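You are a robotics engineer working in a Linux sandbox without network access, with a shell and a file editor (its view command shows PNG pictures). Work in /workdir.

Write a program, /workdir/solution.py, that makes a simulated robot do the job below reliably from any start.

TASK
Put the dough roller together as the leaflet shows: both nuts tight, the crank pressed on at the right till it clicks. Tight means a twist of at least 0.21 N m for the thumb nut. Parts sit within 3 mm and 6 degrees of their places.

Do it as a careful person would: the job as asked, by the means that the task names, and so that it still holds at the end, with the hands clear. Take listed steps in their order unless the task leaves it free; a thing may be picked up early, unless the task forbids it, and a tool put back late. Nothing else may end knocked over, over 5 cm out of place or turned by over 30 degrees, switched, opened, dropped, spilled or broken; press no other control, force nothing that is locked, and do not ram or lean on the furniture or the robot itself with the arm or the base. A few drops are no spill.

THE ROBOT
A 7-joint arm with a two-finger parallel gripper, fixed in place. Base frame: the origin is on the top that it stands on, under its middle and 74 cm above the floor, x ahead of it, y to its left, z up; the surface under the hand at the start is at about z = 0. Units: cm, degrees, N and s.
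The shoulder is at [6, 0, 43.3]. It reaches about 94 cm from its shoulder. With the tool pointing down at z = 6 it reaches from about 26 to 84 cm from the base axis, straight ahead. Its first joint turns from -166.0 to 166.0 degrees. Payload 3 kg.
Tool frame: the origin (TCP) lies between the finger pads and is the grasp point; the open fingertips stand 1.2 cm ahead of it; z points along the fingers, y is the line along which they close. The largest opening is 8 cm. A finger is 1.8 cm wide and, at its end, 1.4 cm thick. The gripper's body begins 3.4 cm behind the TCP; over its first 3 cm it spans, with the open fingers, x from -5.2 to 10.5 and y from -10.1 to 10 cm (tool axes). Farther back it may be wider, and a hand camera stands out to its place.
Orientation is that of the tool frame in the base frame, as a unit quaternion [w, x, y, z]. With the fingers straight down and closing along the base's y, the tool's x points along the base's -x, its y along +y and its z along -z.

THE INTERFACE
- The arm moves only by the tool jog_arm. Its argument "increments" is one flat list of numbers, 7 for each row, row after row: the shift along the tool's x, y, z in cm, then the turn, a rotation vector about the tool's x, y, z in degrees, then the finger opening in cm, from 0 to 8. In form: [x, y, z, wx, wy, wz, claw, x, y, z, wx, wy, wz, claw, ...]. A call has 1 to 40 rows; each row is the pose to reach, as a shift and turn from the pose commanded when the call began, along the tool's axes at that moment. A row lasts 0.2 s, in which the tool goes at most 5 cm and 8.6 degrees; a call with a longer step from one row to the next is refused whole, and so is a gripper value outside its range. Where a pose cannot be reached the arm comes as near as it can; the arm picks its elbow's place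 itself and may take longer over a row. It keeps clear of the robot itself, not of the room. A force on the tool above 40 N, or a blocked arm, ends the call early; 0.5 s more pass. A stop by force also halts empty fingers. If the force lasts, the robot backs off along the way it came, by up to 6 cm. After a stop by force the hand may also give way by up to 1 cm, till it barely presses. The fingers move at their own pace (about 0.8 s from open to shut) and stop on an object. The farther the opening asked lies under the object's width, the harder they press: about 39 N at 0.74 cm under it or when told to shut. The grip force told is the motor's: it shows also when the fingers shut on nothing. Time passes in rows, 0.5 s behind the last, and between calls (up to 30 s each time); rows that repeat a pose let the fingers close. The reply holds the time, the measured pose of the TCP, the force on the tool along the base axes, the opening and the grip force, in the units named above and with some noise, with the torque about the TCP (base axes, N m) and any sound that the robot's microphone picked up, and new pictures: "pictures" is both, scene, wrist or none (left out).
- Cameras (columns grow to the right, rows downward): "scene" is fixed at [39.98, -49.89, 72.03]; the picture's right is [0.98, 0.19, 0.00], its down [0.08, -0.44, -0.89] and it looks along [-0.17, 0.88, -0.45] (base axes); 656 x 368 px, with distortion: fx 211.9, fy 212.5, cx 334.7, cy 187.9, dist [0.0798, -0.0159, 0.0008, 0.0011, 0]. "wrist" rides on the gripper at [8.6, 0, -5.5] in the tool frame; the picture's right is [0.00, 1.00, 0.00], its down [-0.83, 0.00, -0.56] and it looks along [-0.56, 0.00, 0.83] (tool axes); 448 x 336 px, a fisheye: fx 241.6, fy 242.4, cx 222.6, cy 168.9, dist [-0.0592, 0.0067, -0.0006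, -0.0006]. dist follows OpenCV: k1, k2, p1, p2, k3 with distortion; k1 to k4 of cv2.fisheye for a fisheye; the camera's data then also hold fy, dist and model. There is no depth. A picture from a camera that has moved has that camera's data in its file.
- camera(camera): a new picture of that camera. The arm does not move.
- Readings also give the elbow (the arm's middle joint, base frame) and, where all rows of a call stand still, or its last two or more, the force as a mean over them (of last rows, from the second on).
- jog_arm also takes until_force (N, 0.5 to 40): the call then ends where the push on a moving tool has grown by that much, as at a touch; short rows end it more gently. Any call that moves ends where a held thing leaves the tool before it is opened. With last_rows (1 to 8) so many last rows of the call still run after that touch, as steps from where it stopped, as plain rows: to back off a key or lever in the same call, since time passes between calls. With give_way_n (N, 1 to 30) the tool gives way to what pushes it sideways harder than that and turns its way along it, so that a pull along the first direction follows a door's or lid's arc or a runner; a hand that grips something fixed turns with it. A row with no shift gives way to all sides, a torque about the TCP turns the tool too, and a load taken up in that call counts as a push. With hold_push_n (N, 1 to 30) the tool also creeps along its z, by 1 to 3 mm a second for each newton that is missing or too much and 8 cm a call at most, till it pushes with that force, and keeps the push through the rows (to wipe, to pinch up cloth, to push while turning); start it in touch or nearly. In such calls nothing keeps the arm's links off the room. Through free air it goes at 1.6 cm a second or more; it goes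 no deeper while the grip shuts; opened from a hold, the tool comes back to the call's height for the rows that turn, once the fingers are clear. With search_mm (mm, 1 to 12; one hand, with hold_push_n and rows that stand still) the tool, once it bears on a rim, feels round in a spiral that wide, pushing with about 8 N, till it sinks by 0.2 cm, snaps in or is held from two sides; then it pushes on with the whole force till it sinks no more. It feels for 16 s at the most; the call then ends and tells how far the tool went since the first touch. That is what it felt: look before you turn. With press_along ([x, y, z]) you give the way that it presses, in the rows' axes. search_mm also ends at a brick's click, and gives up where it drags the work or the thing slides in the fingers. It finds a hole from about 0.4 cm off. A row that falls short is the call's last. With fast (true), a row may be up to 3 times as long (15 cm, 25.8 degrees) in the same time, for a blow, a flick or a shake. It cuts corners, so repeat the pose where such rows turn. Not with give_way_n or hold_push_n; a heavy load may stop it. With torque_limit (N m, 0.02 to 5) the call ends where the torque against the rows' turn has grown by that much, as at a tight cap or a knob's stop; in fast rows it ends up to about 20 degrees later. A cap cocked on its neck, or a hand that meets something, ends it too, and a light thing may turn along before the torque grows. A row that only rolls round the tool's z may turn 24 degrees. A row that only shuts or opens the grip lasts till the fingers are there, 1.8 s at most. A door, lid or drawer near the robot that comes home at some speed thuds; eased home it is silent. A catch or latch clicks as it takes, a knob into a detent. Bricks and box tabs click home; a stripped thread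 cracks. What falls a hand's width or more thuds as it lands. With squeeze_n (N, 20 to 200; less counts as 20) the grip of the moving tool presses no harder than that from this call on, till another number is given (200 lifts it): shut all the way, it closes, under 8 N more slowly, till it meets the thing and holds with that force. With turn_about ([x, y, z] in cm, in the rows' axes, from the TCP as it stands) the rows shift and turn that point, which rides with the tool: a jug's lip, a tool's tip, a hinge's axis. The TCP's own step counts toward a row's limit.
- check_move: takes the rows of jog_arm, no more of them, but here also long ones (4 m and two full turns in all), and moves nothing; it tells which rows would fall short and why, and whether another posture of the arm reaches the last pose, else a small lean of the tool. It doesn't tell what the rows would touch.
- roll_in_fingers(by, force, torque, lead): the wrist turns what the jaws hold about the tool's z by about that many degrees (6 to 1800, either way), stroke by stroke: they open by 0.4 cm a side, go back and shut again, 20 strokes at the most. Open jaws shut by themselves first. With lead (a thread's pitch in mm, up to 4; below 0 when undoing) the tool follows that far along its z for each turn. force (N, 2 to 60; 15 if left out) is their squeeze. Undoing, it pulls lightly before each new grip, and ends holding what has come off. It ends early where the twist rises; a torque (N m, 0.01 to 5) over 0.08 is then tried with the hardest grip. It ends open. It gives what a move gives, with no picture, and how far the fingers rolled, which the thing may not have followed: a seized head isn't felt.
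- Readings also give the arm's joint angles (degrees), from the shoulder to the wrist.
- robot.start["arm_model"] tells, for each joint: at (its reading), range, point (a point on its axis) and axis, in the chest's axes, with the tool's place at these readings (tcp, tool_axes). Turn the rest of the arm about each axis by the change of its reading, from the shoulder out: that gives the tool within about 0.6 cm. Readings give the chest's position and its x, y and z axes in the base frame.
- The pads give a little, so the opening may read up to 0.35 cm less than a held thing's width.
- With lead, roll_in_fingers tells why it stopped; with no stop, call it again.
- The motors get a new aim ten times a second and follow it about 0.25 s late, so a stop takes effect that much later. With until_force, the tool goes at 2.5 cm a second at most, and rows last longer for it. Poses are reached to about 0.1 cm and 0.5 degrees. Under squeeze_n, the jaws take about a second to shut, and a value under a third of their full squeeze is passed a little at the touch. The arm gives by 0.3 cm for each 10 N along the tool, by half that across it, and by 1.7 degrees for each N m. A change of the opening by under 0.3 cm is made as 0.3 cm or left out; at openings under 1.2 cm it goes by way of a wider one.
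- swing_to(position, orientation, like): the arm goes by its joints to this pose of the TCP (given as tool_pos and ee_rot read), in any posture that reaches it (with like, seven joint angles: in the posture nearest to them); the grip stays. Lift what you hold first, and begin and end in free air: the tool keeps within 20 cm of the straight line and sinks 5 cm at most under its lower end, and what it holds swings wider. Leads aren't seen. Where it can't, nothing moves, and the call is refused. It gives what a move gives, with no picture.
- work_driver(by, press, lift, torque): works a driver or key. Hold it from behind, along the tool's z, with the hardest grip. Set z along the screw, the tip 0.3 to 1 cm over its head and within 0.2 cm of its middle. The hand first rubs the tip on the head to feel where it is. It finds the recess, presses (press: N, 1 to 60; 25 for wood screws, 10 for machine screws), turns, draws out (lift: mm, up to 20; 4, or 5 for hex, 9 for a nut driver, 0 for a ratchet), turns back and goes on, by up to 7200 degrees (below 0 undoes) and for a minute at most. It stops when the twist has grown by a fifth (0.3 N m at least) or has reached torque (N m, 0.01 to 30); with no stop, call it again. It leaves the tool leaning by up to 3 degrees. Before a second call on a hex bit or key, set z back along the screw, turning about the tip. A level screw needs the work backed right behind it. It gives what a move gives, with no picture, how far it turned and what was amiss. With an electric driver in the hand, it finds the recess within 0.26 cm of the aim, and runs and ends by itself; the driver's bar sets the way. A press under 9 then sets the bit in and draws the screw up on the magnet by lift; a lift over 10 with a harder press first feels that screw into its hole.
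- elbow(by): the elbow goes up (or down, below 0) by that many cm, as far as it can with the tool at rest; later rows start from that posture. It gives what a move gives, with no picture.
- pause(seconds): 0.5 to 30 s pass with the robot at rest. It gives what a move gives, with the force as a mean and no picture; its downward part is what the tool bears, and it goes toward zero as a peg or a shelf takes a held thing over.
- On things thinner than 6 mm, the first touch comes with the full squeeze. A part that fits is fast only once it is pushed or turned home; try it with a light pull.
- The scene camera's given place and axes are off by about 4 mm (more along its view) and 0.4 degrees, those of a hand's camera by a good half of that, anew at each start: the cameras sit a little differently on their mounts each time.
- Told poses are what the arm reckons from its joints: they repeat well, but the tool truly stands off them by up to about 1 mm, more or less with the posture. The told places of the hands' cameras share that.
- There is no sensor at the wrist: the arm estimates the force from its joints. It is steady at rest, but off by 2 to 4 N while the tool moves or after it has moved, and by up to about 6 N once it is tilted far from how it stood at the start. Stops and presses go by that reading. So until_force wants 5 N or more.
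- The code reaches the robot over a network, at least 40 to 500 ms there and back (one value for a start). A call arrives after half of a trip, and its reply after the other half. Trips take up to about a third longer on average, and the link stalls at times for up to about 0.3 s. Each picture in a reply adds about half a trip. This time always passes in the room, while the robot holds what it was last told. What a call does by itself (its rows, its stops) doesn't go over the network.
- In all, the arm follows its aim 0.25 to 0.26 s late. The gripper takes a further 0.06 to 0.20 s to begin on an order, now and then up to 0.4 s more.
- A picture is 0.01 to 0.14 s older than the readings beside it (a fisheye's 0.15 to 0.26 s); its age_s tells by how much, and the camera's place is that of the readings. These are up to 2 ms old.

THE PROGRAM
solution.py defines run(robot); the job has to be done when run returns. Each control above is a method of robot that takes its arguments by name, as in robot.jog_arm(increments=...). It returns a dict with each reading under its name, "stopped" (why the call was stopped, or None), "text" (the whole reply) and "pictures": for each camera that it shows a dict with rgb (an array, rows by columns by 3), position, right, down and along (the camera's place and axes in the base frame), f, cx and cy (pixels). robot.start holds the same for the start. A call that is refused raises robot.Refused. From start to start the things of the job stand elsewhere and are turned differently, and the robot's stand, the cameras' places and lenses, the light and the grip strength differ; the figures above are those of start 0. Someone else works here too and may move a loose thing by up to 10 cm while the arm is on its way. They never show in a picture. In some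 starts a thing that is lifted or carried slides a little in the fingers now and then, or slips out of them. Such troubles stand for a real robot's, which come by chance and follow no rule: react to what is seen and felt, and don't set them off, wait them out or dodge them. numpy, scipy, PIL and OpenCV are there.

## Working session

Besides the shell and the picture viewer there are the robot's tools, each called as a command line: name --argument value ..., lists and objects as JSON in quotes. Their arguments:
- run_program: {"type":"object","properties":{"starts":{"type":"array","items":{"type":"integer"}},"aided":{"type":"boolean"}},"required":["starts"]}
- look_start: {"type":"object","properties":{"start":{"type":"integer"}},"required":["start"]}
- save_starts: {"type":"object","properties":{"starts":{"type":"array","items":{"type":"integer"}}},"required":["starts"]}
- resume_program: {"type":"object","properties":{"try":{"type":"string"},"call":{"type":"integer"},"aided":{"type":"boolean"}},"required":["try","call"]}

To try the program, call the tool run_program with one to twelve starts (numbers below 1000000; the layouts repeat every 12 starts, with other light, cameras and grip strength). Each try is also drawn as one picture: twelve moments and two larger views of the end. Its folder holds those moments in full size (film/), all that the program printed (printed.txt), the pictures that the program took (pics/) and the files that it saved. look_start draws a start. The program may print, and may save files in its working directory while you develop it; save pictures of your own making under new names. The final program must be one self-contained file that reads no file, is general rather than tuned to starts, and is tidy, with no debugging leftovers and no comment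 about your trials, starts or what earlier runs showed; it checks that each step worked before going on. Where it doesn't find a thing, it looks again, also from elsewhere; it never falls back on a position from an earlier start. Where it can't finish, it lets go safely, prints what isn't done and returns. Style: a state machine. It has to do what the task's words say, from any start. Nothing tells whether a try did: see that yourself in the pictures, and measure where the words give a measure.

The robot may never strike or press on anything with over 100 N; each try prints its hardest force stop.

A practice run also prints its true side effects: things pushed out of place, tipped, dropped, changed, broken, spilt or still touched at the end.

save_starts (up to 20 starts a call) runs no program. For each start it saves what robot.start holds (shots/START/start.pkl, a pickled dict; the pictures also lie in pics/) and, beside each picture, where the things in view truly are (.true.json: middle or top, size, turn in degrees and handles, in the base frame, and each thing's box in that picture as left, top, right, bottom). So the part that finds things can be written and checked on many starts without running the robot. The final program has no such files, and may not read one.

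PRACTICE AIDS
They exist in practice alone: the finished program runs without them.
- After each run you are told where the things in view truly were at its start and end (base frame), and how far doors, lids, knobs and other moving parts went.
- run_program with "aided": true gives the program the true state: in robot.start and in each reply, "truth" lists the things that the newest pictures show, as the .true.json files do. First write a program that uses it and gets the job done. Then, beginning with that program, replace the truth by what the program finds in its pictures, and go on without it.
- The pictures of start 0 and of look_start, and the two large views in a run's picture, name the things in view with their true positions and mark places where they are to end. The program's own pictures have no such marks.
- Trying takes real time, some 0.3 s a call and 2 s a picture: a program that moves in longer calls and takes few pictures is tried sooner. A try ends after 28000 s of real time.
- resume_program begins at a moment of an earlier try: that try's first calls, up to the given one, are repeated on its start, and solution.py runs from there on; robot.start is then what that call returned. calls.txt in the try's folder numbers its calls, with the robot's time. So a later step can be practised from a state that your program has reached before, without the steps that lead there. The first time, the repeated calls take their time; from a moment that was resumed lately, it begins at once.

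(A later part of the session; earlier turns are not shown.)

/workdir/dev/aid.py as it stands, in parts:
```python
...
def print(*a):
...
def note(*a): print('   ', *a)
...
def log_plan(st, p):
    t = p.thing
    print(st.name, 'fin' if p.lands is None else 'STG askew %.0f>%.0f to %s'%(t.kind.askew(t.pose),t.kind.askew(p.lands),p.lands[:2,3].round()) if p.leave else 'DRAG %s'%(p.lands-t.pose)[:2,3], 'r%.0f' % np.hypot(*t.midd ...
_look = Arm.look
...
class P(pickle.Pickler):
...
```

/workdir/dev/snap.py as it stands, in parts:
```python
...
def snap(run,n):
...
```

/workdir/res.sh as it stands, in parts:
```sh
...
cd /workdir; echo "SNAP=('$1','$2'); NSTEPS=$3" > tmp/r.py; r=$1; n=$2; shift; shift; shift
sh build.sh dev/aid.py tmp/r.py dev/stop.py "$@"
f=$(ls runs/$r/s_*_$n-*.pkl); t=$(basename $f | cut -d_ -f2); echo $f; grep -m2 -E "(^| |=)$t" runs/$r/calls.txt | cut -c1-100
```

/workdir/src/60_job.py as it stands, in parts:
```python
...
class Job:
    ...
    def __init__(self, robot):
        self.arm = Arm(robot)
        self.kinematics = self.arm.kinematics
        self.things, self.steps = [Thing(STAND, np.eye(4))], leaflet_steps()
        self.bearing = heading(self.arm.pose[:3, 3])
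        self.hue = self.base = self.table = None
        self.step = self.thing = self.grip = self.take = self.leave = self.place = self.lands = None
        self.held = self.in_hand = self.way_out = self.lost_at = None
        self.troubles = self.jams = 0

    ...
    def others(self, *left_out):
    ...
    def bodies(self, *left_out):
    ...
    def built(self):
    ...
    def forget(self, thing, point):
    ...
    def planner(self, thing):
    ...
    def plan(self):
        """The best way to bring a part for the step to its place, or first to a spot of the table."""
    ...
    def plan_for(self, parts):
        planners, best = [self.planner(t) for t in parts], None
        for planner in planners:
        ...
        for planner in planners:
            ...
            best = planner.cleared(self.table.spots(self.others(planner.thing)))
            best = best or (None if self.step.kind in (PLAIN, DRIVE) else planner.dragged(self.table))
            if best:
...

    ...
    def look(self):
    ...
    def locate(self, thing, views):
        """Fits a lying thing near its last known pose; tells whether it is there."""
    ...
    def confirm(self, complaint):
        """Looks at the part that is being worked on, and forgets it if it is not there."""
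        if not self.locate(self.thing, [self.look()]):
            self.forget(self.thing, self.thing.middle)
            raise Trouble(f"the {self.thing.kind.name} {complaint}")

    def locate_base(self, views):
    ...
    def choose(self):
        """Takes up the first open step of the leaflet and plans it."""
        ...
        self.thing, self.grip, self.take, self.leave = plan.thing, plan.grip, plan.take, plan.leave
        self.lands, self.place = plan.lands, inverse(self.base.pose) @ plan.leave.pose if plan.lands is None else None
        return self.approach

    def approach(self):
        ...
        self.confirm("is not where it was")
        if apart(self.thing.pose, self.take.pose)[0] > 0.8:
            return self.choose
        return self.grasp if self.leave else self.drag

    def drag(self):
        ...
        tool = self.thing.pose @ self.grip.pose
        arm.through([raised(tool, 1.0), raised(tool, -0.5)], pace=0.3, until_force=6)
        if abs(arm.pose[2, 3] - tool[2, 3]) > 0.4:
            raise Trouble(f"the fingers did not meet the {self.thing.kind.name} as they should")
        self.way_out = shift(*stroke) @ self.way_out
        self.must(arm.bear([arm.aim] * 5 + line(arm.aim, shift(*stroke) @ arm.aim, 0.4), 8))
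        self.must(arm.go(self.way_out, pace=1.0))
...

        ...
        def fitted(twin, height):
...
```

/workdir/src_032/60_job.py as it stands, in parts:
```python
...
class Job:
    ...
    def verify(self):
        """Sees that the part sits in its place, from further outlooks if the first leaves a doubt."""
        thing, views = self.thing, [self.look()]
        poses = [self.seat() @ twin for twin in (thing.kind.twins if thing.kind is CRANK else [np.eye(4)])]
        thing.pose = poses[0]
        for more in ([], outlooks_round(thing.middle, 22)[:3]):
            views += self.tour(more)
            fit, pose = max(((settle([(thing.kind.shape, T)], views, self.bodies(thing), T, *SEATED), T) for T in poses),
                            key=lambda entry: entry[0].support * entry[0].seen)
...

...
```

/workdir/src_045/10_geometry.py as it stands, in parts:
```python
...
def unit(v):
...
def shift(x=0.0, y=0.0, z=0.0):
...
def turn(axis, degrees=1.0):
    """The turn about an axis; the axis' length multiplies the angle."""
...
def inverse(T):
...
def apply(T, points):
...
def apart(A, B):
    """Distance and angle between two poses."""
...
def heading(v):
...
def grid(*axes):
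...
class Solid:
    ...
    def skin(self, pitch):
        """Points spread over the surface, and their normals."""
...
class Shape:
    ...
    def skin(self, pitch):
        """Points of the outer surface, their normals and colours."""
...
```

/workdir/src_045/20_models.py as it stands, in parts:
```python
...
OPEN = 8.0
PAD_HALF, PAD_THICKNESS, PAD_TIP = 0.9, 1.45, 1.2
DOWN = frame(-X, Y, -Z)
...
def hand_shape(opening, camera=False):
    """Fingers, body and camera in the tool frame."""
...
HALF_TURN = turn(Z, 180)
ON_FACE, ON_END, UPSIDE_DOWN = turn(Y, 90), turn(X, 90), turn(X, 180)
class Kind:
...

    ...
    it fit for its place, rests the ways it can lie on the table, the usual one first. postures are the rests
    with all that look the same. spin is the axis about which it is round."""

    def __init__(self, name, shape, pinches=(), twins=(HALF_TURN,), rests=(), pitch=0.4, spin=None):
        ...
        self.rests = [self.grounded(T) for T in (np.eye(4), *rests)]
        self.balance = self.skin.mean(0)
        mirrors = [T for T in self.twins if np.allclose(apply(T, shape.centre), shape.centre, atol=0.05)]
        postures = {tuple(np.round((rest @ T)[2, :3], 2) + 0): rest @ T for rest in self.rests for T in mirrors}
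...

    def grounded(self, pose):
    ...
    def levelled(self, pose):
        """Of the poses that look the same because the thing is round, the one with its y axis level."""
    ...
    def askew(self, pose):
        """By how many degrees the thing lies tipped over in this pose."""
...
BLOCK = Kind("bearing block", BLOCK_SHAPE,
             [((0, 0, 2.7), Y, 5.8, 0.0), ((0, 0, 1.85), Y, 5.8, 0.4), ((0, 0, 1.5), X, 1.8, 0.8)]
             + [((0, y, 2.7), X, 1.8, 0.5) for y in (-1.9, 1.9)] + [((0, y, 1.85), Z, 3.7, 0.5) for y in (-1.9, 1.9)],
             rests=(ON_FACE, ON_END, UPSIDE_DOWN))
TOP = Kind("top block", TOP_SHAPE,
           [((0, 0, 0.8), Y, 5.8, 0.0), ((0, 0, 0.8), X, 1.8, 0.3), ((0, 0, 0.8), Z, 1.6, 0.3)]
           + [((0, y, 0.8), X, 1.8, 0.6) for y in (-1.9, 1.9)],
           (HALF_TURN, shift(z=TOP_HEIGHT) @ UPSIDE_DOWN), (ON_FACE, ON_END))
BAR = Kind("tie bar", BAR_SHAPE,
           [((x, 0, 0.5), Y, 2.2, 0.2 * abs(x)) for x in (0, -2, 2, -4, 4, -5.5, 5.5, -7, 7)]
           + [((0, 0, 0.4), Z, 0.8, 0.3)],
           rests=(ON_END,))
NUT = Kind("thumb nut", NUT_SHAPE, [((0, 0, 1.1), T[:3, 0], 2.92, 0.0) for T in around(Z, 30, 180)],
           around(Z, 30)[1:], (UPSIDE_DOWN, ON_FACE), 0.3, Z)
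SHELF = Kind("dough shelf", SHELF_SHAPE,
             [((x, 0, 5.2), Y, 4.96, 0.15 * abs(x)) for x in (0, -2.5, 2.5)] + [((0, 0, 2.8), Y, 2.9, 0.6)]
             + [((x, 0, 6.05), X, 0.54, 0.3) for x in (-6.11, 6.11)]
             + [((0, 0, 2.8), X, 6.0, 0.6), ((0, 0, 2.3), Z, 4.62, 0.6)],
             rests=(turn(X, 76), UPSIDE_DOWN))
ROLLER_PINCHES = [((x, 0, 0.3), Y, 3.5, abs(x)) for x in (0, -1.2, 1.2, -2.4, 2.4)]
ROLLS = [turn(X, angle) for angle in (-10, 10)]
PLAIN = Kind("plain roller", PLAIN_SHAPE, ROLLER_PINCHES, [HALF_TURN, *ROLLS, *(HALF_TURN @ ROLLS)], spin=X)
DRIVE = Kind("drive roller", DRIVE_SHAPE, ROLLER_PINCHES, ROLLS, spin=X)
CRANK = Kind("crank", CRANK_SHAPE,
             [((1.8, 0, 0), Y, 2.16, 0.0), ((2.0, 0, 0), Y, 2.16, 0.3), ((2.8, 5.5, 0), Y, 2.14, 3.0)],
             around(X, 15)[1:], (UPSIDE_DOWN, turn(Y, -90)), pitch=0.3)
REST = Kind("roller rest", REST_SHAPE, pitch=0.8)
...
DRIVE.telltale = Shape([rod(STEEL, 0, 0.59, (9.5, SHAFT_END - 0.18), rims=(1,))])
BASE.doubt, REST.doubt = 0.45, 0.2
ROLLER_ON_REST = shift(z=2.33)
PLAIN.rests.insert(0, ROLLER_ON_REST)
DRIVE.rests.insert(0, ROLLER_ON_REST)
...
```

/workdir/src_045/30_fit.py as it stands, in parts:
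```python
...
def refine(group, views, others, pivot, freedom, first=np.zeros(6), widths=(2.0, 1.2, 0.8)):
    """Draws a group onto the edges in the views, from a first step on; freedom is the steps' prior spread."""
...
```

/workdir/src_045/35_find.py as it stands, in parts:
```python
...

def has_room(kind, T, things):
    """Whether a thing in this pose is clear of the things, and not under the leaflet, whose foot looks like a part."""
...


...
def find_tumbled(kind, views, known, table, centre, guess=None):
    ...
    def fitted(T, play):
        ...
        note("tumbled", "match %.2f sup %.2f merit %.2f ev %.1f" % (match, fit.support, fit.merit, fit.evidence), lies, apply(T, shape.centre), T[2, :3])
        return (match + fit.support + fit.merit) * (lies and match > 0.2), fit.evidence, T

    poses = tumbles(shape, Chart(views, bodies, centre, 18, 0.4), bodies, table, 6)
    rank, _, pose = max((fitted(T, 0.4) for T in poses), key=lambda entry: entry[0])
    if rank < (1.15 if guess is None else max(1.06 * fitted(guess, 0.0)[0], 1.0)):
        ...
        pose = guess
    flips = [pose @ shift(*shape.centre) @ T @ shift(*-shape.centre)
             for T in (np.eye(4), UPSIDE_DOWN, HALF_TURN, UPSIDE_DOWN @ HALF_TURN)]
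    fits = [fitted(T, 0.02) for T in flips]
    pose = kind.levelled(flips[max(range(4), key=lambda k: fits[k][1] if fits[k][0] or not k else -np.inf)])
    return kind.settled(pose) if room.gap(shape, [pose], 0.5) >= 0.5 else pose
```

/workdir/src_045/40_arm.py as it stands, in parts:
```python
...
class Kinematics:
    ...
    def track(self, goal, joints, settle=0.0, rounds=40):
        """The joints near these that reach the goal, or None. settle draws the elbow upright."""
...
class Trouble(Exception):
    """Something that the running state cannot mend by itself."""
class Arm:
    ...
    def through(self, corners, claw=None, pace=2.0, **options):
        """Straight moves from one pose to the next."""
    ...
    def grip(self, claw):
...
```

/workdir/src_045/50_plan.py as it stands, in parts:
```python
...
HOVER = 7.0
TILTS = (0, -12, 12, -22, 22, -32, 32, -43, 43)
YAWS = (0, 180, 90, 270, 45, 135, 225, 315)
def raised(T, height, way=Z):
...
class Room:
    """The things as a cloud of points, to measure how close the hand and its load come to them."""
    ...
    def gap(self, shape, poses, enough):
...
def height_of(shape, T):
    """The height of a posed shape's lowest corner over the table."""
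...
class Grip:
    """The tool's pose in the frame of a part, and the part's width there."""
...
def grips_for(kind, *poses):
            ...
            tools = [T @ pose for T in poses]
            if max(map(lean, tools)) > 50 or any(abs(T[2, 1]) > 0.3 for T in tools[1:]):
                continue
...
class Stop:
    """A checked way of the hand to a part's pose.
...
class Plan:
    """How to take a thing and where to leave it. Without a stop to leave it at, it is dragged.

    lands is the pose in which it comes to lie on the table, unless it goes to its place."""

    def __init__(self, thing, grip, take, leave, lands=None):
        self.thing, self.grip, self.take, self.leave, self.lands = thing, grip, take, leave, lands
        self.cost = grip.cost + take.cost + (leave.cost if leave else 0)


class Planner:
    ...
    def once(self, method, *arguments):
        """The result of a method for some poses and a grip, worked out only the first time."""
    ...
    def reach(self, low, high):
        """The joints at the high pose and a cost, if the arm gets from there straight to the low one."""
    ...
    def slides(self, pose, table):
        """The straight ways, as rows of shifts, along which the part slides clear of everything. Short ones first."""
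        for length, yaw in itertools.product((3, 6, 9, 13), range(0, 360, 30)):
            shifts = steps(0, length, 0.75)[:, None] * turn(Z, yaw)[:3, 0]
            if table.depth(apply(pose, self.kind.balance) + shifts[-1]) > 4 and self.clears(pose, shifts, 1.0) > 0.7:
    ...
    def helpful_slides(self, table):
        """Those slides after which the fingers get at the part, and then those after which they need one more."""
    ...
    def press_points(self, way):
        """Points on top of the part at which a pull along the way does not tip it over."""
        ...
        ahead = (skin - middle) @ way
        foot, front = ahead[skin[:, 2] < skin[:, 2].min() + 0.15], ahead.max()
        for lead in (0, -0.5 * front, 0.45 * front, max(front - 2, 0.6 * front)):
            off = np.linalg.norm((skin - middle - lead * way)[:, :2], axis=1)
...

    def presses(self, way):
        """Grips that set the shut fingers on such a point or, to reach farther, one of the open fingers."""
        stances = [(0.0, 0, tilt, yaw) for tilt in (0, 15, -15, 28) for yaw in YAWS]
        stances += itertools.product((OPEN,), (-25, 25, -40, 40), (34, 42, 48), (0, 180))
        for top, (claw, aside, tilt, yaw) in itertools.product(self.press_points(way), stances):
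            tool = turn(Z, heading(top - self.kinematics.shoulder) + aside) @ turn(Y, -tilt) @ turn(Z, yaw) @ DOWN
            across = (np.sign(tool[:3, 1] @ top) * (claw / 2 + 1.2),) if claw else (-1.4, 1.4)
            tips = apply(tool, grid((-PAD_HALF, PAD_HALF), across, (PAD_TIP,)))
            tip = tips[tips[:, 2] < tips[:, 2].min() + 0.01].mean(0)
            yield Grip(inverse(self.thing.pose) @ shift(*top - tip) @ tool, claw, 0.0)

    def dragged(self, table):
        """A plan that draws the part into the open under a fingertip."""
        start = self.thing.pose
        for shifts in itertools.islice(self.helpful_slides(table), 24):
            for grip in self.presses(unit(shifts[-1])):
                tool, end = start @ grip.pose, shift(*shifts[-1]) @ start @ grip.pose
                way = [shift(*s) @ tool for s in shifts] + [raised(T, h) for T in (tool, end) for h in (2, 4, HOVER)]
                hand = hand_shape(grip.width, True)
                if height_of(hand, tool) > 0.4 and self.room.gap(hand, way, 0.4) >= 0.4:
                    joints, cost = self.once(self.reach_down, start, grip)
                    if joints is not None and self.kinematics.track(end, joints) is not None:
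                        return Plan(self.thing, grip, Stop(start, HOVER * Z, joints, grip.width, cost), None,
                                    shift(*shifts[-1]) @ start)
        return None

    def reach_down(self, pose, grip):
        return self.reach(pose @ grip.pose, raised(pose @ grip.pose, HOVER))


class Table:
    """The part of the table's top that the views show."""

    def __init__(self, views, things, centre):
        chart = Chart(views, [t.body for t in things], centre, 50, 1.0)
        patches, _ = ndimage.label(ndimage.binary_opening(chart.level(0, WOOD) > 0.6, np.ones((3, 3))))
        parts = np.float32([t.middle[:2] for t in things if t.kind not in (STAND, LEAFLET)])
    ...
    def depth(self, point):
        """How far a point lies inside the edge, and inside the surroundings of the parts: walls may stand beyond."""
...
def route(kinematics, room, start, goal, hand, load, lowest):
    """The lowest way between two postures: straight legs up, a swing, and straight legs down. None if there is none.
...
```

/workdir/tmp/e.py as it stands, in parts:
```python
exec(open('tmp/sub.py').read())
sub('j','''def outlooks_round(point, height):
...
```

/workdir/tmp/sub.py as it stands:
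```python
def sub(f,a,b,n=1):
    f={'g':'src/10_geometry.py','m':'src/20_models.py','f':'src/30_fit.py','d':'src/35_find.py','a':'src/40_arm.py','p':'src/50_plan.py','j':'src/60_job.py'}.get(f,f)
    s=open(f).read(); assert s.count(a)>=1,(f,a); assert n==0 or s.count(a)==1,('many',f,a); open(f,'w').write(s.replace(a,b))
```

```bash
cd /workdir && python - <<'E'
exec(open('tmp/sub.py').read())
sub('m','''    with all that look the same. spin is the axis about which it is round."""
''','''    with all that look the same. spin is the axis about which it is round, and flips are the turns about its
    middle after which it takes up much the same room."""
''')
sub('m','''        self.balance = self.skin.mean(0)
''','''        self.balance, self.flips = self.skin.mean(0), [UPSIDE_DOWN, HALF_TURN, UPSIDE_DOWN @ HALF_TURN]
''')
sub('m','''BASE.doubt, REST.doubt = 0.45, 0.2
''','''BASE.doubt, REST.doubt = 0.45, 0.2
TOP.flips = [ON_FACE]
''')
sub('d','''def has_room(kind, T, things):''','''def right_side_up(kind, T, views, others, margin):
    """The pose, unless a flip of it fits the views better by the margin."""
    middle = shift(*kind.shape.centre)
    poses = [T] + [T @ middle @ flip @ inverse(middle) for flip in kind.flips]
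    poses = [raised(P, apply(T, kind.skin)[:, 2].min() - apply(P, kind.skin)[:, 2].min()) for P in poses]
    merits = [refine([(kind.shape, P)], views, others, P @ middle, [0.1] * 3 + [0.5] * 3).merit for P in poses]
    note("flips", kind.name, np.array(merits))
    merits[0] += margin
    return poses[int(np.argmax(merits))]


def has_room(kind, T, things):''')
sub('d','''    flips = [pose @ shift(*shape.centre) @ T @ shift(*-shape.centre)
             for T in (np.eye(4), UPSIDE_DOWN, HALF_TURN, UPSIDE_DOWN @ HALF_TURN)]
    fits = [fitted(T, 0.02) for T in flips]
    pose = kind.levelled(flips[max(range(4), key=lambda k: fits[k][1] if fits[k][0] or not k else -np.inf)])
''','''    pose = kind.levelled(right_side_up(kind, pose, views, bodies, 0.0))
''')
sub('d','''        return (match + fit.support + fit.merit) * (lies and match > 0.2), fit.evidence, T
''','''        return (match + fit.support + fit.merit) * (lies and match > 0.2), T
''')
sub('d','rank, _, pose = max((fitted','rank, pose = max((fitted')
sub('j','''        if not self.locate(self.thing, [self.look()]):
            self.forget(self.thing, self.thing.middle)
            raise Trouble(f"the {self.thing.kind.name} {complaint}")
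''','''        thing, views = self.thing, [self.look()]
        if not self.locate(thing, views):
            self.forget(thing, thing.middle)
            raise Trouble(f"the {thing.kind.name} {complaint}")
        thing.pose = right_side_up(thing.kind, thing.pose, views, self.bodies(thing), 0.08)
''')
sub('j','''        if apart(self.thing.pose, self.take.pose)[0] > 0.8:
''','''        if np.any(np.greater(apart(self.thing.pose, self.take.pose), (0.8, 20))):
''')
E
grep -n "evidence" src/*.py; python tmp/p2.py 046_start73 130; grep -n "^def \|^class " src/10_geometry.py | tr '\n' ' '
```

```text
src/30_fit.py:176:    evidence is how much more of the edges is found than missed."""
src/30_fit.py:181:        self.evidence, self.move = weight @ (found - 0.5), pivot @ from_step(step) @ inverse(pivot)
src/35_find.py:216:        note("tumbled", "match %.2f sup %.2f merit %.2f ev %.1f" % (match, fit.support, fit.merit, fit.evidence), lies, apply(T, shape.centre), T[2, :3])
left top block
[[ 1.   -0.01 -0.   10.91]
 [ 0.01  1.   -0.   -0.43]
 [ 0.    0.    1.   -0.04]
 [ 0.    0.    0.    1.  ]]
88
Counter({(1.8, 'room'): 54, (5.8, 'room'): 18, (1.8, 'self'): 12, (5.8, 'self'): 4})
[np.float64(-0.0)] [ 0.54  0.54  0.91  0.9   0.9   0.12 -0.7 ]
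15:def unit(v): 20:def shift(x=0.0, y=0.0, z=0.0): 26:def turn(axis, degrees=1.0): 33:def frame(x_axis, y_axis, z_axis, origin=(0, 0, 0)): 39:def inverse(T): 43:def apply(T, points): 47:def as_step(T): 52:def from_step(step): 56:def apart(A, B): 62:def heading(v): 66:def angle_between(u, v): 70:def steps(low, high, pitch): 75:def grid(*axes): 79:class Solid: 133:def rod(colour, axis, radius, span, at=(0.0, 0.0), rims=(-1, 1)): 140:def circle(axis, radius, pitch): 148:class Shape: 221:def cast(bodies, origin, rays, grow=0.0): 
```

```bash
cd /workdir && python - <<'E'
exec(open('tmp/sub.py').read())
sub('d','''    merits = [refine([(kind.shape, P)], views, others, P @ middle, [0.1] * 3 + [0.5] * 3).merit for P in poses]
    note("flips", kind.name, np.array(merits))
    merits[0] += margin
    return poses[int(np.argmax(merits))]
''','''    evidence = [refine([(kind.shape, P)], views, others, P @ middle, [0.1] * 3 + [0.5] * 3).evidence for P in poses]
    note("flips", kind.name, np.array(evidence))
    evidence[0] += margin
    return poses[int(np.argmax(evidence))]
''')
sub('j','self.bodies(thing), 0.08)','self.bodies(thing), 8)')
sub('d','right_side_up(kind, pose, views, bodies, 0.0)','right_side_up(kind, pose, views, bodies, 0)')
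E
cat tmp/mc.py; cat tmp/p3.py
```

```text
# Monte Carlo of the planner on fallen parts
exec(open('dev/snap.py').read())
import random
def load(s,n):
    job=snap(f'032_start{s}',n); j3=snap(f'032_start{s}',3)
    vs=[tint(loadv(f'032_start{s}',k,job.arm.mount)[0],job.hue) for k in range(2,6)]
    job.table=Table(vs,j3.things,j3.base.middle)
    new=leaflet_steps()
    for a,b in zip(new,job.steps): a.done,a.part=b.done,b.part
    job.steps=new; job.jams=0
    return job
def trial(seed,verbose=False,kinds=None):
    rng=np.random.default_rng(seed)
    while 1:
        s=int(rng.choice([13,15,17,21,22,23,16,14,19]))
        fs=sorted(glob.glob(f'runs/032_start{s}/s_*-choose.pkl')); n=int(fs[rng.integers(len(fs))].split('_')[-1][:3])
        job=snap(f'032_start{s}',n)
        st=next((x for x in job.steps if not x.done),None)
        if st is None or st.part or job.troubles or (kinds and st.kind.name not in kinds): continue
        break
    job=load(s,n); job.step=st=next(x for x in job.steps if not x.done)
    c=[t for t in job.things if t.kind is st.kind and not t.seated]
    t=c[rng.integers(len(c))]
    for o in c:
        if o is not t: o.seated=True
    W={BLOCK:[2,6,1,1],TOP:[4,4,0.3],NUT:[4,4,1],SHELF:[3,5,1],BAR:[1,0.03],CRANK:[3,3,1],PLAIN:[0,1,0],DRIVE:[0,1]}[t.kind][:len(t.kind.rests)]
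    room=Room(job.others(t))
    for k in range(500):
        r=rng.choice(len(W),p=np.array(W)/sum(W))
        rest=t.kind.rests[r]; rest=shift(*apply(rest,t.kind.shape.centre)*(-1,-1,0))@rest
        T=shift(*(t.middle[:2]+rng.normal(0,3+k/30,2)))@turn(Z,rng.uniform(0,360))@rest
        if room.gap(t.kind.shape,[T],0.2)>0.05 and job.table.depth(T[:3,3])>2: break
    t.pose=T; hops=[]; t0=time.time(); r0=np.hypot(*(t.middle-job.kinematics.shoulder)[:2])
    if verbose: return job,t
    for hop in range(7):
        p=job.plan()
        if p is None: hops.append('NONE'); break
        q=job.arm.joints
        r1=route(job.kinematics,Room(job.others()),q,p.take.joints,hand_shape(max(p.take.claw,3),True),None,16)
        r2=p.leave is None or route(job.kinematics,Room(job.others(t)),p.take.joints,p.leave.joints,hand_shape(p.grip.width,True),(t.kind.shape,inverse(p.grip.pose)),10)
        hops.append(('fin' if p.lands is None else 'stg%.0f'%t.kind.askew(p.lands) if p.leave else 'drag')+('' if r1 else '!in')+('' if r2 else '!out'))
        if p.lands is None: break
        t.pose=p.lands
    print(seed,s,n,t.kind.name,'rest',r,'askew %.0f r%.0f'%(t.kind.askew(T),r0),' '.join(hops),'t%.0f'%(time.time()-t0),flush=True)
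if __name__=='__main__':
    for seed in range(int(sys.argv[1]),int(sys.argv[2])): trial(seed,kinds=sys.argv[3:])
exec(open('dev/snap.py').read())
job=snap(sys.argv[1],int(sys.argv[2])); job.step=next(s for s in job.steps if not s.done); print(job.step.name)
t=min((t for t in job.things if t.kind is job.step.kind and not t.seated),key=lambda t:np.linalg.norm(t.middle-job.base.middle))
P=job.planner(t); print(t.pose, job.base.pose)
import collections; C=collections.Counter()
for g in P.grips(t.pose):
    ip=P.in_place(g); ot=P.on_table(t.pose,g)
    C[bool(ip),bool(ot)]+=1
print(C)
for x in job.things: print(x.kind.name,x.middle,x.seated)
for tw in t.kind.twins:
  pose=job.base.pose@job.step.place@tw
  for g in P.grips(pose)[:12]:
    tool=pose@g.pose; hand=hand_shape(g.width+.6,True)
    hs=np.r_[0,.3,.6,1.2,2,3,4]
    print(g.pose[:3,3], 'lean %.0f'%lean(tool), P.room.gaps(hand,[raised(tool,h) for h in hs],1.0), P.reach(tool,raised(tool,3.6))[1])
```

```bash
cd /workdir && cat > tmp/mc2.py <<'E'
# Monte Carlo of the planner on parts fallen beside the machine
exec(open('dev/snap.py').read())
def trial(seed,verbose=False,kinds=None):
    rng=np.random.default_rng(seed)
    while 1:
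        s=int(rng.integers(58,70))
        fs=sorted(glob.glob(f'runs/045_start{s}/s_*-choose.pkl')); n=int(fs[rng.integers(len(fs))].split('_')[-1][:3])
        job=snap(f'045_start{s}',n)
        st=next((x for x in job.steps if not x.done),None)
        if st is None or st.part or job.troubles or (kinds and st.kind.name not in kinds): continue
        break
    job.step=st
    c=[t for t in job.things if t.kind is st.kind and not t.seated]
    t=c[rng.integers(len(c))]
    for o in c:
        if o is not t: o.seated=True
    W={BLOCK:[2,6,1,1],TOP:[4,4,0.3],NUT:[4,4,1],SHELF:[3,5,1],BAR:[1,0.03],CRANK:[3,3,1],PLAIN:[0,1,0],DRIVE:[0,1]}[t.kind][:len(t.kind.rests)]
    room=Room(job.others(t)); mach=Room([o for o in job.built() if o not in c or np.linalg.norm(o.middle-job.base.middle)<12])
    r=rng.choice(len(W),p=np.array(W)/sum(W))
    for k in range(5000):
        rest=t.kind.rests[r]; rest=shift(*apply(rest,t.kind.shape.centre)*(-1,-1,0))@rest
        off=rng.uniform(-22,22,2)
        T=job.base.pose@shift(*off)@turn(Z,rng.uniform(0,360))@rest; T=t.kind.grounded(T)
        loc=apply(inverse(job.base.pose)@T,t.kind.skin)
        d=np.hypot(np.maximum(np.abs(loc[:,0])-9.5,0),np.maximum(np.abs(loc[:,1])-7.5,0)).min()
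        if 0.1<d<3.5 and room.gap(t.kind.shape,[T],0.2)>0.05 and job.table.depth(T[:3,3])>2: break
    t.pose=T; hops=[]; t0=time.time()
    if verbose: return job,t
    for hop in range(7):
        p=job.plan_for([t])
        if p is None: hops.append('NONE'); break
        q=job.arm.joints
        r1=route(job.kinematics,Room(job.others()),q,p.take.joints,hand_shape(max(p.take.claw,3),True),None,16)
        r2=p.leave is None or route(job.kinematics,Room(job.others(t)),p.take.joints,p.leave.joints,hand_shape(p.grip.width,True),(t.kind.shape,inverse(p.grip.pose)),10)
        hops.append(('fin' if p.lands is None else 'stg%.0f'%t.kind.askew(p.lands) if p.leave else 'drag')+('' if r1 else '!in')+('' if r2 else '!out'))
        if p.lands is None or p.leave: break
        t.pose=p.lands
    print(seed,s,n,t.kind.name,'rest',r,off.round(1),'d%.1f'%d,' '.join(hops),'t%.0f'%(time.time()-t0),flush=True)
if __name__=='__main__':
    for seed in (range(int(sys.argv[1]),int(sys.argv[2])) if sys.argv[1]!='L' else map(int,sys.argv[2].split(','))): trial(seed,kinds=sys.argv[3:])
E
export OMP_NUM_THREADS=1 OPENBLAS_NUM_THREADS=1; (timeout 560 python tmp/mc2.py 0 60 > tmp/m1.txt 2>&1 &  timeout 560 python tmp/mc2.py 60 120 > tmp/m2.txt 2>&1; wait); cat tmp/m1.txt tmp/m2.txt | wc -l; cat tmp/m1.txt tmp/m2.txt | grep "NONE\|!\|drag\|Error"
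```

```text
120
7 69 75 top block rest 1 [-10.8  -2.4] d0.4 NONE t24
9 63 107 thumb nut rest 1 [12.2  9.5] d1.9 drag stg90 t21
12 65 21 plain roller rest 1 [13.2 10.7] d2.5 NONE t5
15 69 84 top block rest 1 [-11.8   1.5] d0.6 NONE t17
17 66 3 bearing block rest 1 [ -5.8 -12.5] d1.6 NONE t5
20 68 21 plain roller rest 1 [  0.9 -16.6] d0.2 NONE t5
29 69 124 crank rest 1 [  0.8 -10.3] d0.6 drag stg0 t11
32 68 62 bearing block rest 1 [-5.6 11.2] d0.3 drag stg0 t5
45 69 66 drive roller rest 1 [-20.1   8.8] d1.5 NONE t4
50 67 98 tie bar rest 0 [ -4.3 -10.3] d1.3 drag fin t5
54 61 53 bearing block rest 1 [-7.1 10.7] d1.3 drag stg90 t12
55 69 102 thumb nut rest 0 [-11.9  -0.3] d0.9 NONE t22
56 62 130 crank rest 2 [-9.4  9.5] d1.1 NONE t3
69 58 66 drive roller rest 1 [  0.9 -12.1] d2.2 NONE t5
74 60 118 thumb nut rest 1 [-12.9  -1.8] d1.9 NONE t26
77 58 93 tie bar rest 0 [-11.3  -7.3] d0.4 drag stg0 t8
82 65 107 thumb nut rest 2 [-4.  10.4] d1.4 NONE t6
100 67 107 thumb nut rest 0 [11.9 -0.3] d1.0 NONE t27
105 61 71 drive roller rest 1 [ 2.  13.2] d2.5 NONE t5
112 67 107 thumb nut rest 0 [-12.1  11.5] d3.3 NONE t26
115 65 80 top block rest 1 [ -4.2 -10.3] d0.3 drag fin t7
118 62 3 bearing block rest 1 [-12.5   1.3] d0.6 NONE t4
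```

```bash
cd /workdir && python - <<'E'
exec(open('tmp/sub.py').read())
sub('p','TILTS = (0, -12, 12, -22, 22, -32, 32, -43, 43)','TILTS = (0, -12, 12, -22, 22, -32, 32, -43, 43, -50, 50)')
sub('p','if max(map(lean, tools)) > 50 or','if max(map(lean, tools)) > 52 or')
sub('m','''ROLLER_PINCHES = [((x, 0, 0.3), Y, 3.5, abs(x)) for x in (0, -1.2, 1.2, -2.4, 2.4)]
''','''ROLLER_PINCHES = [((x, 0, 0.3), Y, 3.5, abs(x)) for x in (0, -1.2, 1.2, -2.4, 2.4)]
ROLLER_PINCHES += [(apply(T, (0, 0, 0.6)), T[:3, 1], 3.5, 3.0) for T in (turn(X, -20), turn(X, 20))]
''')
s=open('src/50_plan.py').read()
a=s.index('    def presses(self, way):'); b=s.index('    def reach_down(self')
new='''    def presses(self, way):
        """Grips that set the shut fingers on such a point or, to reach farther, one of the open fingers."""
        stances = [(0.0, 0, 0, yaw) for yaw in YAWS]
        stances += itertools.product((0.0,), YAWS, (20, 35, 50), (0, 180))
        stances += itertools.product((OPEN,), (-25, 25, -40, 40), (34, 42, 48), (0, 180))
        for top, (claw, aside, tilt, yaw) in itertools.product(self.press_points(way), stances):
            tool = turn(Z, heading(top - self.kinematics.shoulder) + aside) @ turn(Y, -tilt) @ turn(Z, yaw) @ DOWN
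            across = (np.sign(tool[:3, 1] @ top) * (claw / 2 + 1.2),) if claw else (-1.4, 1.4)
            tips = apply(tool, grid((-PAD_HALF, PAD_HALF), across, (PAD_TIP,)))
            tip = tips[tips[:, 2] < tips[:, 2].min() + 0.01].mean(0)
            yield Grip(inverse(self.thing.pose) @ shift(*top - tip) @ tool, claw, 0.0)

    def dragged(self, table):
        """A plan that draws the part into the open under a fingertip."""
        start = self.thing.pose
        for shifts in itertools.islice(self.helpful_slides(table), 24):
            for grip in self.presses(unit(shifts[-1])):
                take, tool, end = self.once(self.onto, start, grip), start @ grip.pose, shift(*shifts[-1])
                way = [shift(*s) @ tool for s in shifts] + [shift(*h * take.out) @ end @ tool for h in (0.3, 0.6, 1)] if take else []
                if (take and self.room.gap(hand_shape(grip.width, True), way, 0.4) >= 0.4
                        and self.kinematics.track(end @ tool, take.joints) is not None):
                    return Plan(self.thing, grip, take, None, end @ start)
        return None

    def onto(self, pose, grip):
        """The stop for setting a fingertip on the part."""
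        tool, hand = pose @ grip.pose, hand_shape(grip.width, True)
        if height_of(hand, tool) > 0.4 and self.room.gap(hand, [tool], 0.4) >= 0.4:
            for out in (HOVER * Z, -HOVER * tool[:3, 2]):
                way = [shift(*s) @ tool for s in np.linspace(0.15 * out, out, 7)]
                joints, cost = self.reach(tool, way[-1]) if self.room.gap(hand, way, 0.4) >= 0.4 else (None, 0)
                if joints is not None:
                    return Stop(pose, out, joints, grip.width, cost)
        return None

'''
c=s.index('\nclass Table:')
open('src/50_plan.py','w').write(s[:a]+new+s[c:])
sub('j','''best = best or (None if self.step.kind in (PLAIN, DRIVE) else planner.dragged(self.table))''','''best = best or planner.dragged(self.table)''')
sub('p','''        foot, front = ahead[skin[:, 2] < skin[:, 2].min() + 0.15], ahead.max()
''','''        foot, front = ahead[skin[:, 2] < skin[:, 2].min() + 0.15], ahead.max()
''')
sub('p','''        for length, yaw in itertools.product((3, 6, 9, 13), range(0, 360, 30)):
''','''        axis = Z if self.kind.spin is None else pose[:3, :3] @ self.kind.spin
        yaws = range(0, 360, 30) if abs(axis[2]) > 0.5 else (heading(axis), heading(-axis))  # across, it would roll
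        for length, yaw in itertools.product((3, 6, 9, 13), yaws):
''')
E
export OMP_NUM_THREADS=1 OPENBLAS_NUM_THREADS=1; (timeout 560 python tmp/mc2.py L 7,9,12,15,17,20,29,32,45,50,54 > tmp/m1.txt 2>&1 &  timeout 560 python tmp/mc2.py L 55,56,69,74,77,82,100,105,112,115,118 > tmp/m2.txt 2>&1; wait); cat tmp/m1.txt tmp/m2.txt
```

```text
7 69 75 top block rest 1 [-10.8  -2.4] d0.4 drag stg0 t9
9 63 107 thumb nut rest 1 [12.2  9.5] d1.9 NONE t19
12 65 21 plain roller rest 1 [13.2 10.7] d2.5 drag fin t14
15 69 84 top block rest 1 [-11.8   1.5] d0.6 NONE t11
17 66 3 bearing block rest 1 [ -5.8 -12.5] d1.6 drag drag stg90 t18
20 68 21 plain roller rest 1 [  0.9 -16.6] d0.2 NONE t8
29 69 124 crank rest 1 [  0.8 -10.3] d0.6 drag stg0 t11
32 68 62 bearing block rest 1 [-5.6 11.2] d0.3 drag stg0 t7
45 69 66 drive roller rest 1 [-20.1   8.8] d1.5 NONE t8
50 67 98 tie bar rest 0 [ -4.3 -10.3] d1.3 drag fin t5
54 61 53 bearing block rest 1 [-7.1 10.7] d1.3 drag stg90 t6
55 69 102 thumb nut rest 0 [-11.9  -0.3] d0.9 NONE t26
56 62 130 crank rest 2 [-9.4  9.5] d1.1 NONE t6
69 58 66 drive roller rest 1 [  0.9 -12.1] d2.2 fin t5
74 60 118 thumb nut rest 1 [-12.9  -1.8] d1.9 NONE t26
77 58 93 tie bar rest 0 [-11.3  -7.3] d0.4 drag stg0 t7
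82 65 107 thumb nut rest 2 [-4.  10.4] d1.4 NONE t3
100 67 107 thumb nut rest 0 [11.9 -0.3] d1.0 drag fin t33
105 61 71 drive roller rest 1 [ 2.  13.2] d2.5 fin t4
112 67 107 thumb nut rest 0 [-12.1  11.5] d3.3 drag fin t23
115 65 80 top block rest 1 [ -4.2 -10.3] d0.3 drag fin t6
118 62 3 bearing block rest 1 [-12.5   1.3] d0.6 drag stg90 t11
```

```bash
cd /workdir && cat > tmp/t.py <<'E'
import sys; sys.argv=sys.argv[:1]+sys.argv[1:]; __name__='x'
exec(open('tmp/mc2.py').read())
for seed in map(int,sys.argv[1:]):
    job,t=trial(seed,True); P=job.planner(t); B=inverse(job.base.pose)
    near=[(o.kind.name,round(float(Room([o]).gap(t.kind.shape,[t.pose],5)),1)) for o in job.others(t)]
    print(seed,t.kind.name,'r%.0f'%np.hypot(*t.middle[:2]),'depth %.0f'%job.table.depth(t.middle),[n for n in near if n[1]<5])
    sl=list(P.slides(t.pose,job.table)); hs=list(itertools.islice(P.helpful_slides(job.table),24))
    print('  slides',len(sl),'helpful',len(hs))
    seen=set()
    for s in hs:
        w=unit(s[-1]); k=round(heading(B[:3,:3]@w))
        if k in seen: continue
        seen.add(k)
        g=list(P.presses(w)); print('    way',k,'len %.0f'%np.linalg.norm(s[-1]),'points',len(list(P.press_points(w))),'onto',sum(bool(P.onto(t.pose,x)) for x in g),end=';')
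    print()
E
export OMP_NUM_THREADS=1 OPENBLAS_NUM_THREADS=1; python tmp/t.py 9 15 20 45 > tmp/m1.txt 2>&1 & python tmp/t.py 55 56 74 82 > tmp/m2.txt 2>&1; wait; cat tmp/m1.txt tmp/m2.txt | sed 's/    way/ way/g'
```

```text
9 thumb nut r63 depth 17 [('base', 2.0), ('leaflet', 3.4)]
  slides 21 helpful 24
 way -68 len 6 points 2 onto 1; way -8 len 6 points 2 onto 0; way -38 len 9 points 2 onto 0; way 172 len 13 points 2 onto 0; way 142 len 13 points 2 onto 0; way -98 len 3 points 2 onto 1;
15 top block r39 depth 20 [('base', 0.6), ('bearing block', 1.4), ('bearing block', 3.6), ('plain roller', 3.2)]
  slides 21 helpful 24
 way -162 len 6 points 2 onto 0; way -132 len 6 points 3 onto 0; way -102 len 6 points 3 onto 0; way 168 len 13 points 1 onto 0; way 138 len 9 points 2 onto 0; way 108 len 6 points 3 onto 0;
20 plain roller r58 depth 8 [('base', 0.3), ('dough shelf', 1.2), ('dough shelf', 3.7)]
  slides 1 helpful 0

45 drive roller r29 depth 9 [('stand', 2.7), ('base', 1.6), ('bearing block', 2.4), ('bearing block', 3.8), ('plain roller', 4.5), ('roller rest', 1.4)]
  slides 2 helpful 0

55 thumb nut r39 depth 19 [('base', 1.0), ('bearing block', 1.4), ('bearing block', 3.8), ('plain roller', 2.7)]
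  slides 23 helpful 24
 way 168 len 3 points 1 onto 0; way -132 len 3 points 1 onto 0; way 108 len 6 points 1 onto 0; way 138 len 6 points 1 onto 0; way -162 len 6 points 1 onto 0; way -102 len 6 points 1 onto 0;
56 crank r51 depth 18 [('base', 1.3), ('leaflet', 1.6), ('dough shelf', 4.4)]
  slides 1 helpful 1
 way -175 len 3 points 2 onto 0;
74 thumb nut r38 depth 25 [('base', 2.0), ('bearing block', 4.8), ('bearing block', 2.5), ('plain roller', 4.1)]
  slides 21 helpful 24
 way -147 len 6 points 2 onto 0; way -117 len 6 points 2 onto 0; way -87 len 9 points 2 onto 0; way 93 len 13 points 2 onto 0; way 123 len 6 points 2 onto 0;
82 thumb nut r46 depth 21 [('base', 1.5), ('dough shelf', 3.0)]
  slides 3 helpful 3
 way 165 len 9 points 0 onto 0;
```

```bash
cd /workdir && python - <<'E'
exec(open('tmp/sub.py').read())
sub('j','arm.through([raised(tool, 1.0), raised(tool, -0.5)], pace=0.3, until_force=6)','arm.through([shift(*self.take.out * 0.15) @ tool, tool, raised(tool, -0.5)], pace=0.3, until_force=6)')
sub('p','''                take, tool, end = self.once(self.onto, start, grip), start @ grip.pose, shift(*shifts[-1])
                way = [shift(*s) @ tool for s in shifts] + [shift(*h * take.out) @ end @ tool for h in (0.3, 0.6, 1)] if take else []
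                if (take and self.room.gap(hand_shape(grip.width, True), way, 0.4) >= 0.4
                        and self.kinematics.track(end @ tool, take.joints) is not None):
                    return Plan(self.thing, grip, take, None, end @ start)
''','''                take, lands = self.once(self.onto, start, grip), shift(*shifts[-1]) @ start
                way = [shift(*s) @ start @ grip.pose for s in shifts]
                if take and self.room.gap(hand_shape(grip.width, True), way, 0.4) >= 0.4:
                    leave = self.onto(lands, grip)
                    if leave and self.kinematics.track(way[-1], take.joints) is not None:
                        return Plan(self.thing, grip, take, leave, lands, dragged=True)
''')
sub('p','''    """How to take a thing and where to leave it. Without a stop to leave it at, it is dragged.

    lands is the pose in which it comes to lie on the table, unless it goes to its place."""

    def __init__(self, thing, grip, take, leave, lands=None):
        self.thing, self.grip, self.take, self.leave, self.lands = thing, grip, take, leave, lands
        self.cost = grip.cost + take.cost + (leave.cost if leave else 0)
''','''    """How to take a thing and where to leave it, carried or dragged.

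    lands is the pose in which it comes to lie on the table, unless it goes to its place."""

    def __init__(self, thing, grip, take, leave, lands=None, dragged=False):
        self.thing, self.grip, self.take, self.leave, self.lands = thing, grip, take, leave, lands
        self.dragged, self.cost = dragged, grip.cost + take.cost + leave.cost
''')
sub('j','''        self.lands, self.place = plan.lands, inverse(self.base.pose) @ plan.leave.pose if plan.lands is None else None
''','''        self.lands, self.dragged = plan.lands, plan.dragged
        self.place = inverse(self.base.pose) @ plan.leave.pose if plan.lands is None else None
''')
sub('j','return self.grasp if self.leave else self.drag','return self.drag if self.dragged else self.grasp')
sub('j','self.held = self.in_hand = self.way_out = self.lost_at = None','self.dragged = self.held = self.in_hand = self.way_out = self.lost_at = None')
sub('j','''        self.way_out = shift(*stroke) @ self.way_out
''','''        self.way_out = shift(*stroke + self.leave.out) @ tool
''')
for f in ('dev/aid.py','dev/snap.py'): sub(f,"if p.leave else 'DRAG","if not p.dragged else 'DRAG")
sub('tmp/mc2.py',"if p.leave else 'drag'","if not p.dragged else 'drag'"); sub('tmp/mc2.py',"p.leave is None or route","p.dragged or route"); sub('tmp/mc2.py',"or p.leave: break","or not p.dragged: break")
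E
grep -A200 "DROPPED tie" runs/046_start77/log.txt | grep -v "locate\|base " | cut -c1-140 | head -34; ls runs/046_start77 | grep "^s_" | sort -t_ -k3 | tail -24 | head -5
```

```text
DROPPED tie bar f 0.26 [67.53  9.9  19.11] x
Trouble in 'carry': test drop
    look 69 t=664
    look 70 t=667
    look 71 t=670
    look 72 t=674
    look 73 t=680
    look 74 t=684
    look 75 t=690
    look 76 t=699
    look 77 t=705
    tumbled match 0.83 sup 0.64 merit 0.55 ev 55.7 True [69.94  9.14  5.24] [-0.47 -0.39  0.79]
    tumbled match 0.78 sup 0.58 merit 0.51 ev 8.4 True [69.08  9.12  5.71] [0.47 0.4  0.79]
    tumbled match 0.77 sup 0.60 merit 0.51 ev 16.9 True [68.91  9.11  5.68] [0.48 0.4  0.78]
    tumbled match 0.48 sup 0.38 merit 0.32 ev -175.2 True [69.27  9.28  5.81] [-0.48 -0.77  0.42]
    tumbled match 0.51 sup 0.36 merit 0.31 ev -174.9 False [69.87  9.06  5.06] [-0.52  0.75 -0.4 ]
    tumbled match 0.60 sup 0.50 merit 0.45 ev -49.7 True [68.28  9.14  6.87] [-0.48 -0.67  0.57]
    tumbled match 0.84 sup 0.63 merit 0.54 ev 46.4 True [69.93  9.13  5.22] [-0.48 -0.39  0.79]
    tumbled match 0.84 sup 0.63 merit 0.54 ev 47.2 True [69.93  9.13  5.22] [-0.48  0.39 -0.79]
    tumbled match 0.84 sup 0.62 merit 0.54 ev 45.0 True [69.93  9.13  5.22] [0.48 0.39 0.79]
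    tumbled match 0.84 sup 0.62 merit 0.54 ev 43.8 True [69.93  9.13  5.22] [ 0.48 -0.39 -0.79]
Trouble in 'choose': no tie bar is in reach
    look 78 t=725
    look 79 t=728
    look 80 t=731
    look 81 t=734
Trouble in 'choose': no tie bar is in reach
    look 82 t=747
    look 83 t=750
    look 84 t=755
    look 85 t=758
Trouble in 'choose': no tie bar is in reach
    look 86 t=767
    look 87 t=770
s_659.3_109-search.pkl
s_705.2_110-choose.pkl
s_705.2_111-recover.pkl
s_720.9_112-search.pkl
s_734.0_113-choose.pkl
```

```bash
cd /workdir && python tmp/p2.py 046_start77 110; python tmp/p2.py 046_start73 130 | tail -1;  python tmp/p2.py 046_start71 $(ls runs/046_start71 | grep choose | sort -t_ -k3 | tail -2 | head -1 | cut -d_ -f3 | cut -c1-3 | sed 's/^0*//');  python tmp/p2.py 046_start70 $(ls runs/046_start70 | grep choose | sort -t_ -k3 | tail -2 | head -1 | cut -d_ -f3 | cut -c1-3| sed 's/^0*//')
```

```text
tie bar
[[ 0.78 -0.23 -0.58 18.  ]
 [-0.41 -0.89 -0.2  -3.35]
 [-0.47  0.39 -0.79  5.5 ]
 [ 0.    0.    0.    1.  ]]
422
Counter({(2.2, 'self'): 197, (2.2, 'ok'): 126, (2.2, 'room'): 75, (2.2, 'ik'): 22, (2.2, 'way'): 2})
[np.float64(0.7)] [0.13 1.02 1.61 1.94 2.   2.   2.  ]
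[np.float64(-0.0)] [ 0.54  0.54  0.91  0.9   0.9   0.12 -0.7 ]
drive roller
[[ 0.99  0.12 -0.01 -2.98]
 [-0.12  0.99  0.01 20.89]
 [ 0.01 -0.01  1.    2.69]
 [ 0.    0.    0.    1.  ]]
404
Counter({(3.5, 'self'): 212, (3.5, 'room'): 192})
[np.float64(0.7)] [-0.74 -0.09  0.58  1.25  1.93  2.    2.  ]
drive roller
[[  0.98   0.16  -0.15 -13.78]
 [ -0.16   0.99   0.03   5.71]
 [  0.16  -0.01   0.99   2.81]
 [  0.     0.     0.     1.  ]]
376
Counter({(3.5, 'self'): 192, (3.5, 'room'): 79, (3.5, 'ik'): 60, (3.5, 'way'): 45})
[np.float64(0.0)] [-0.07 -0.54 -0.55 -0.56  0.06  0.25  0.74]
```

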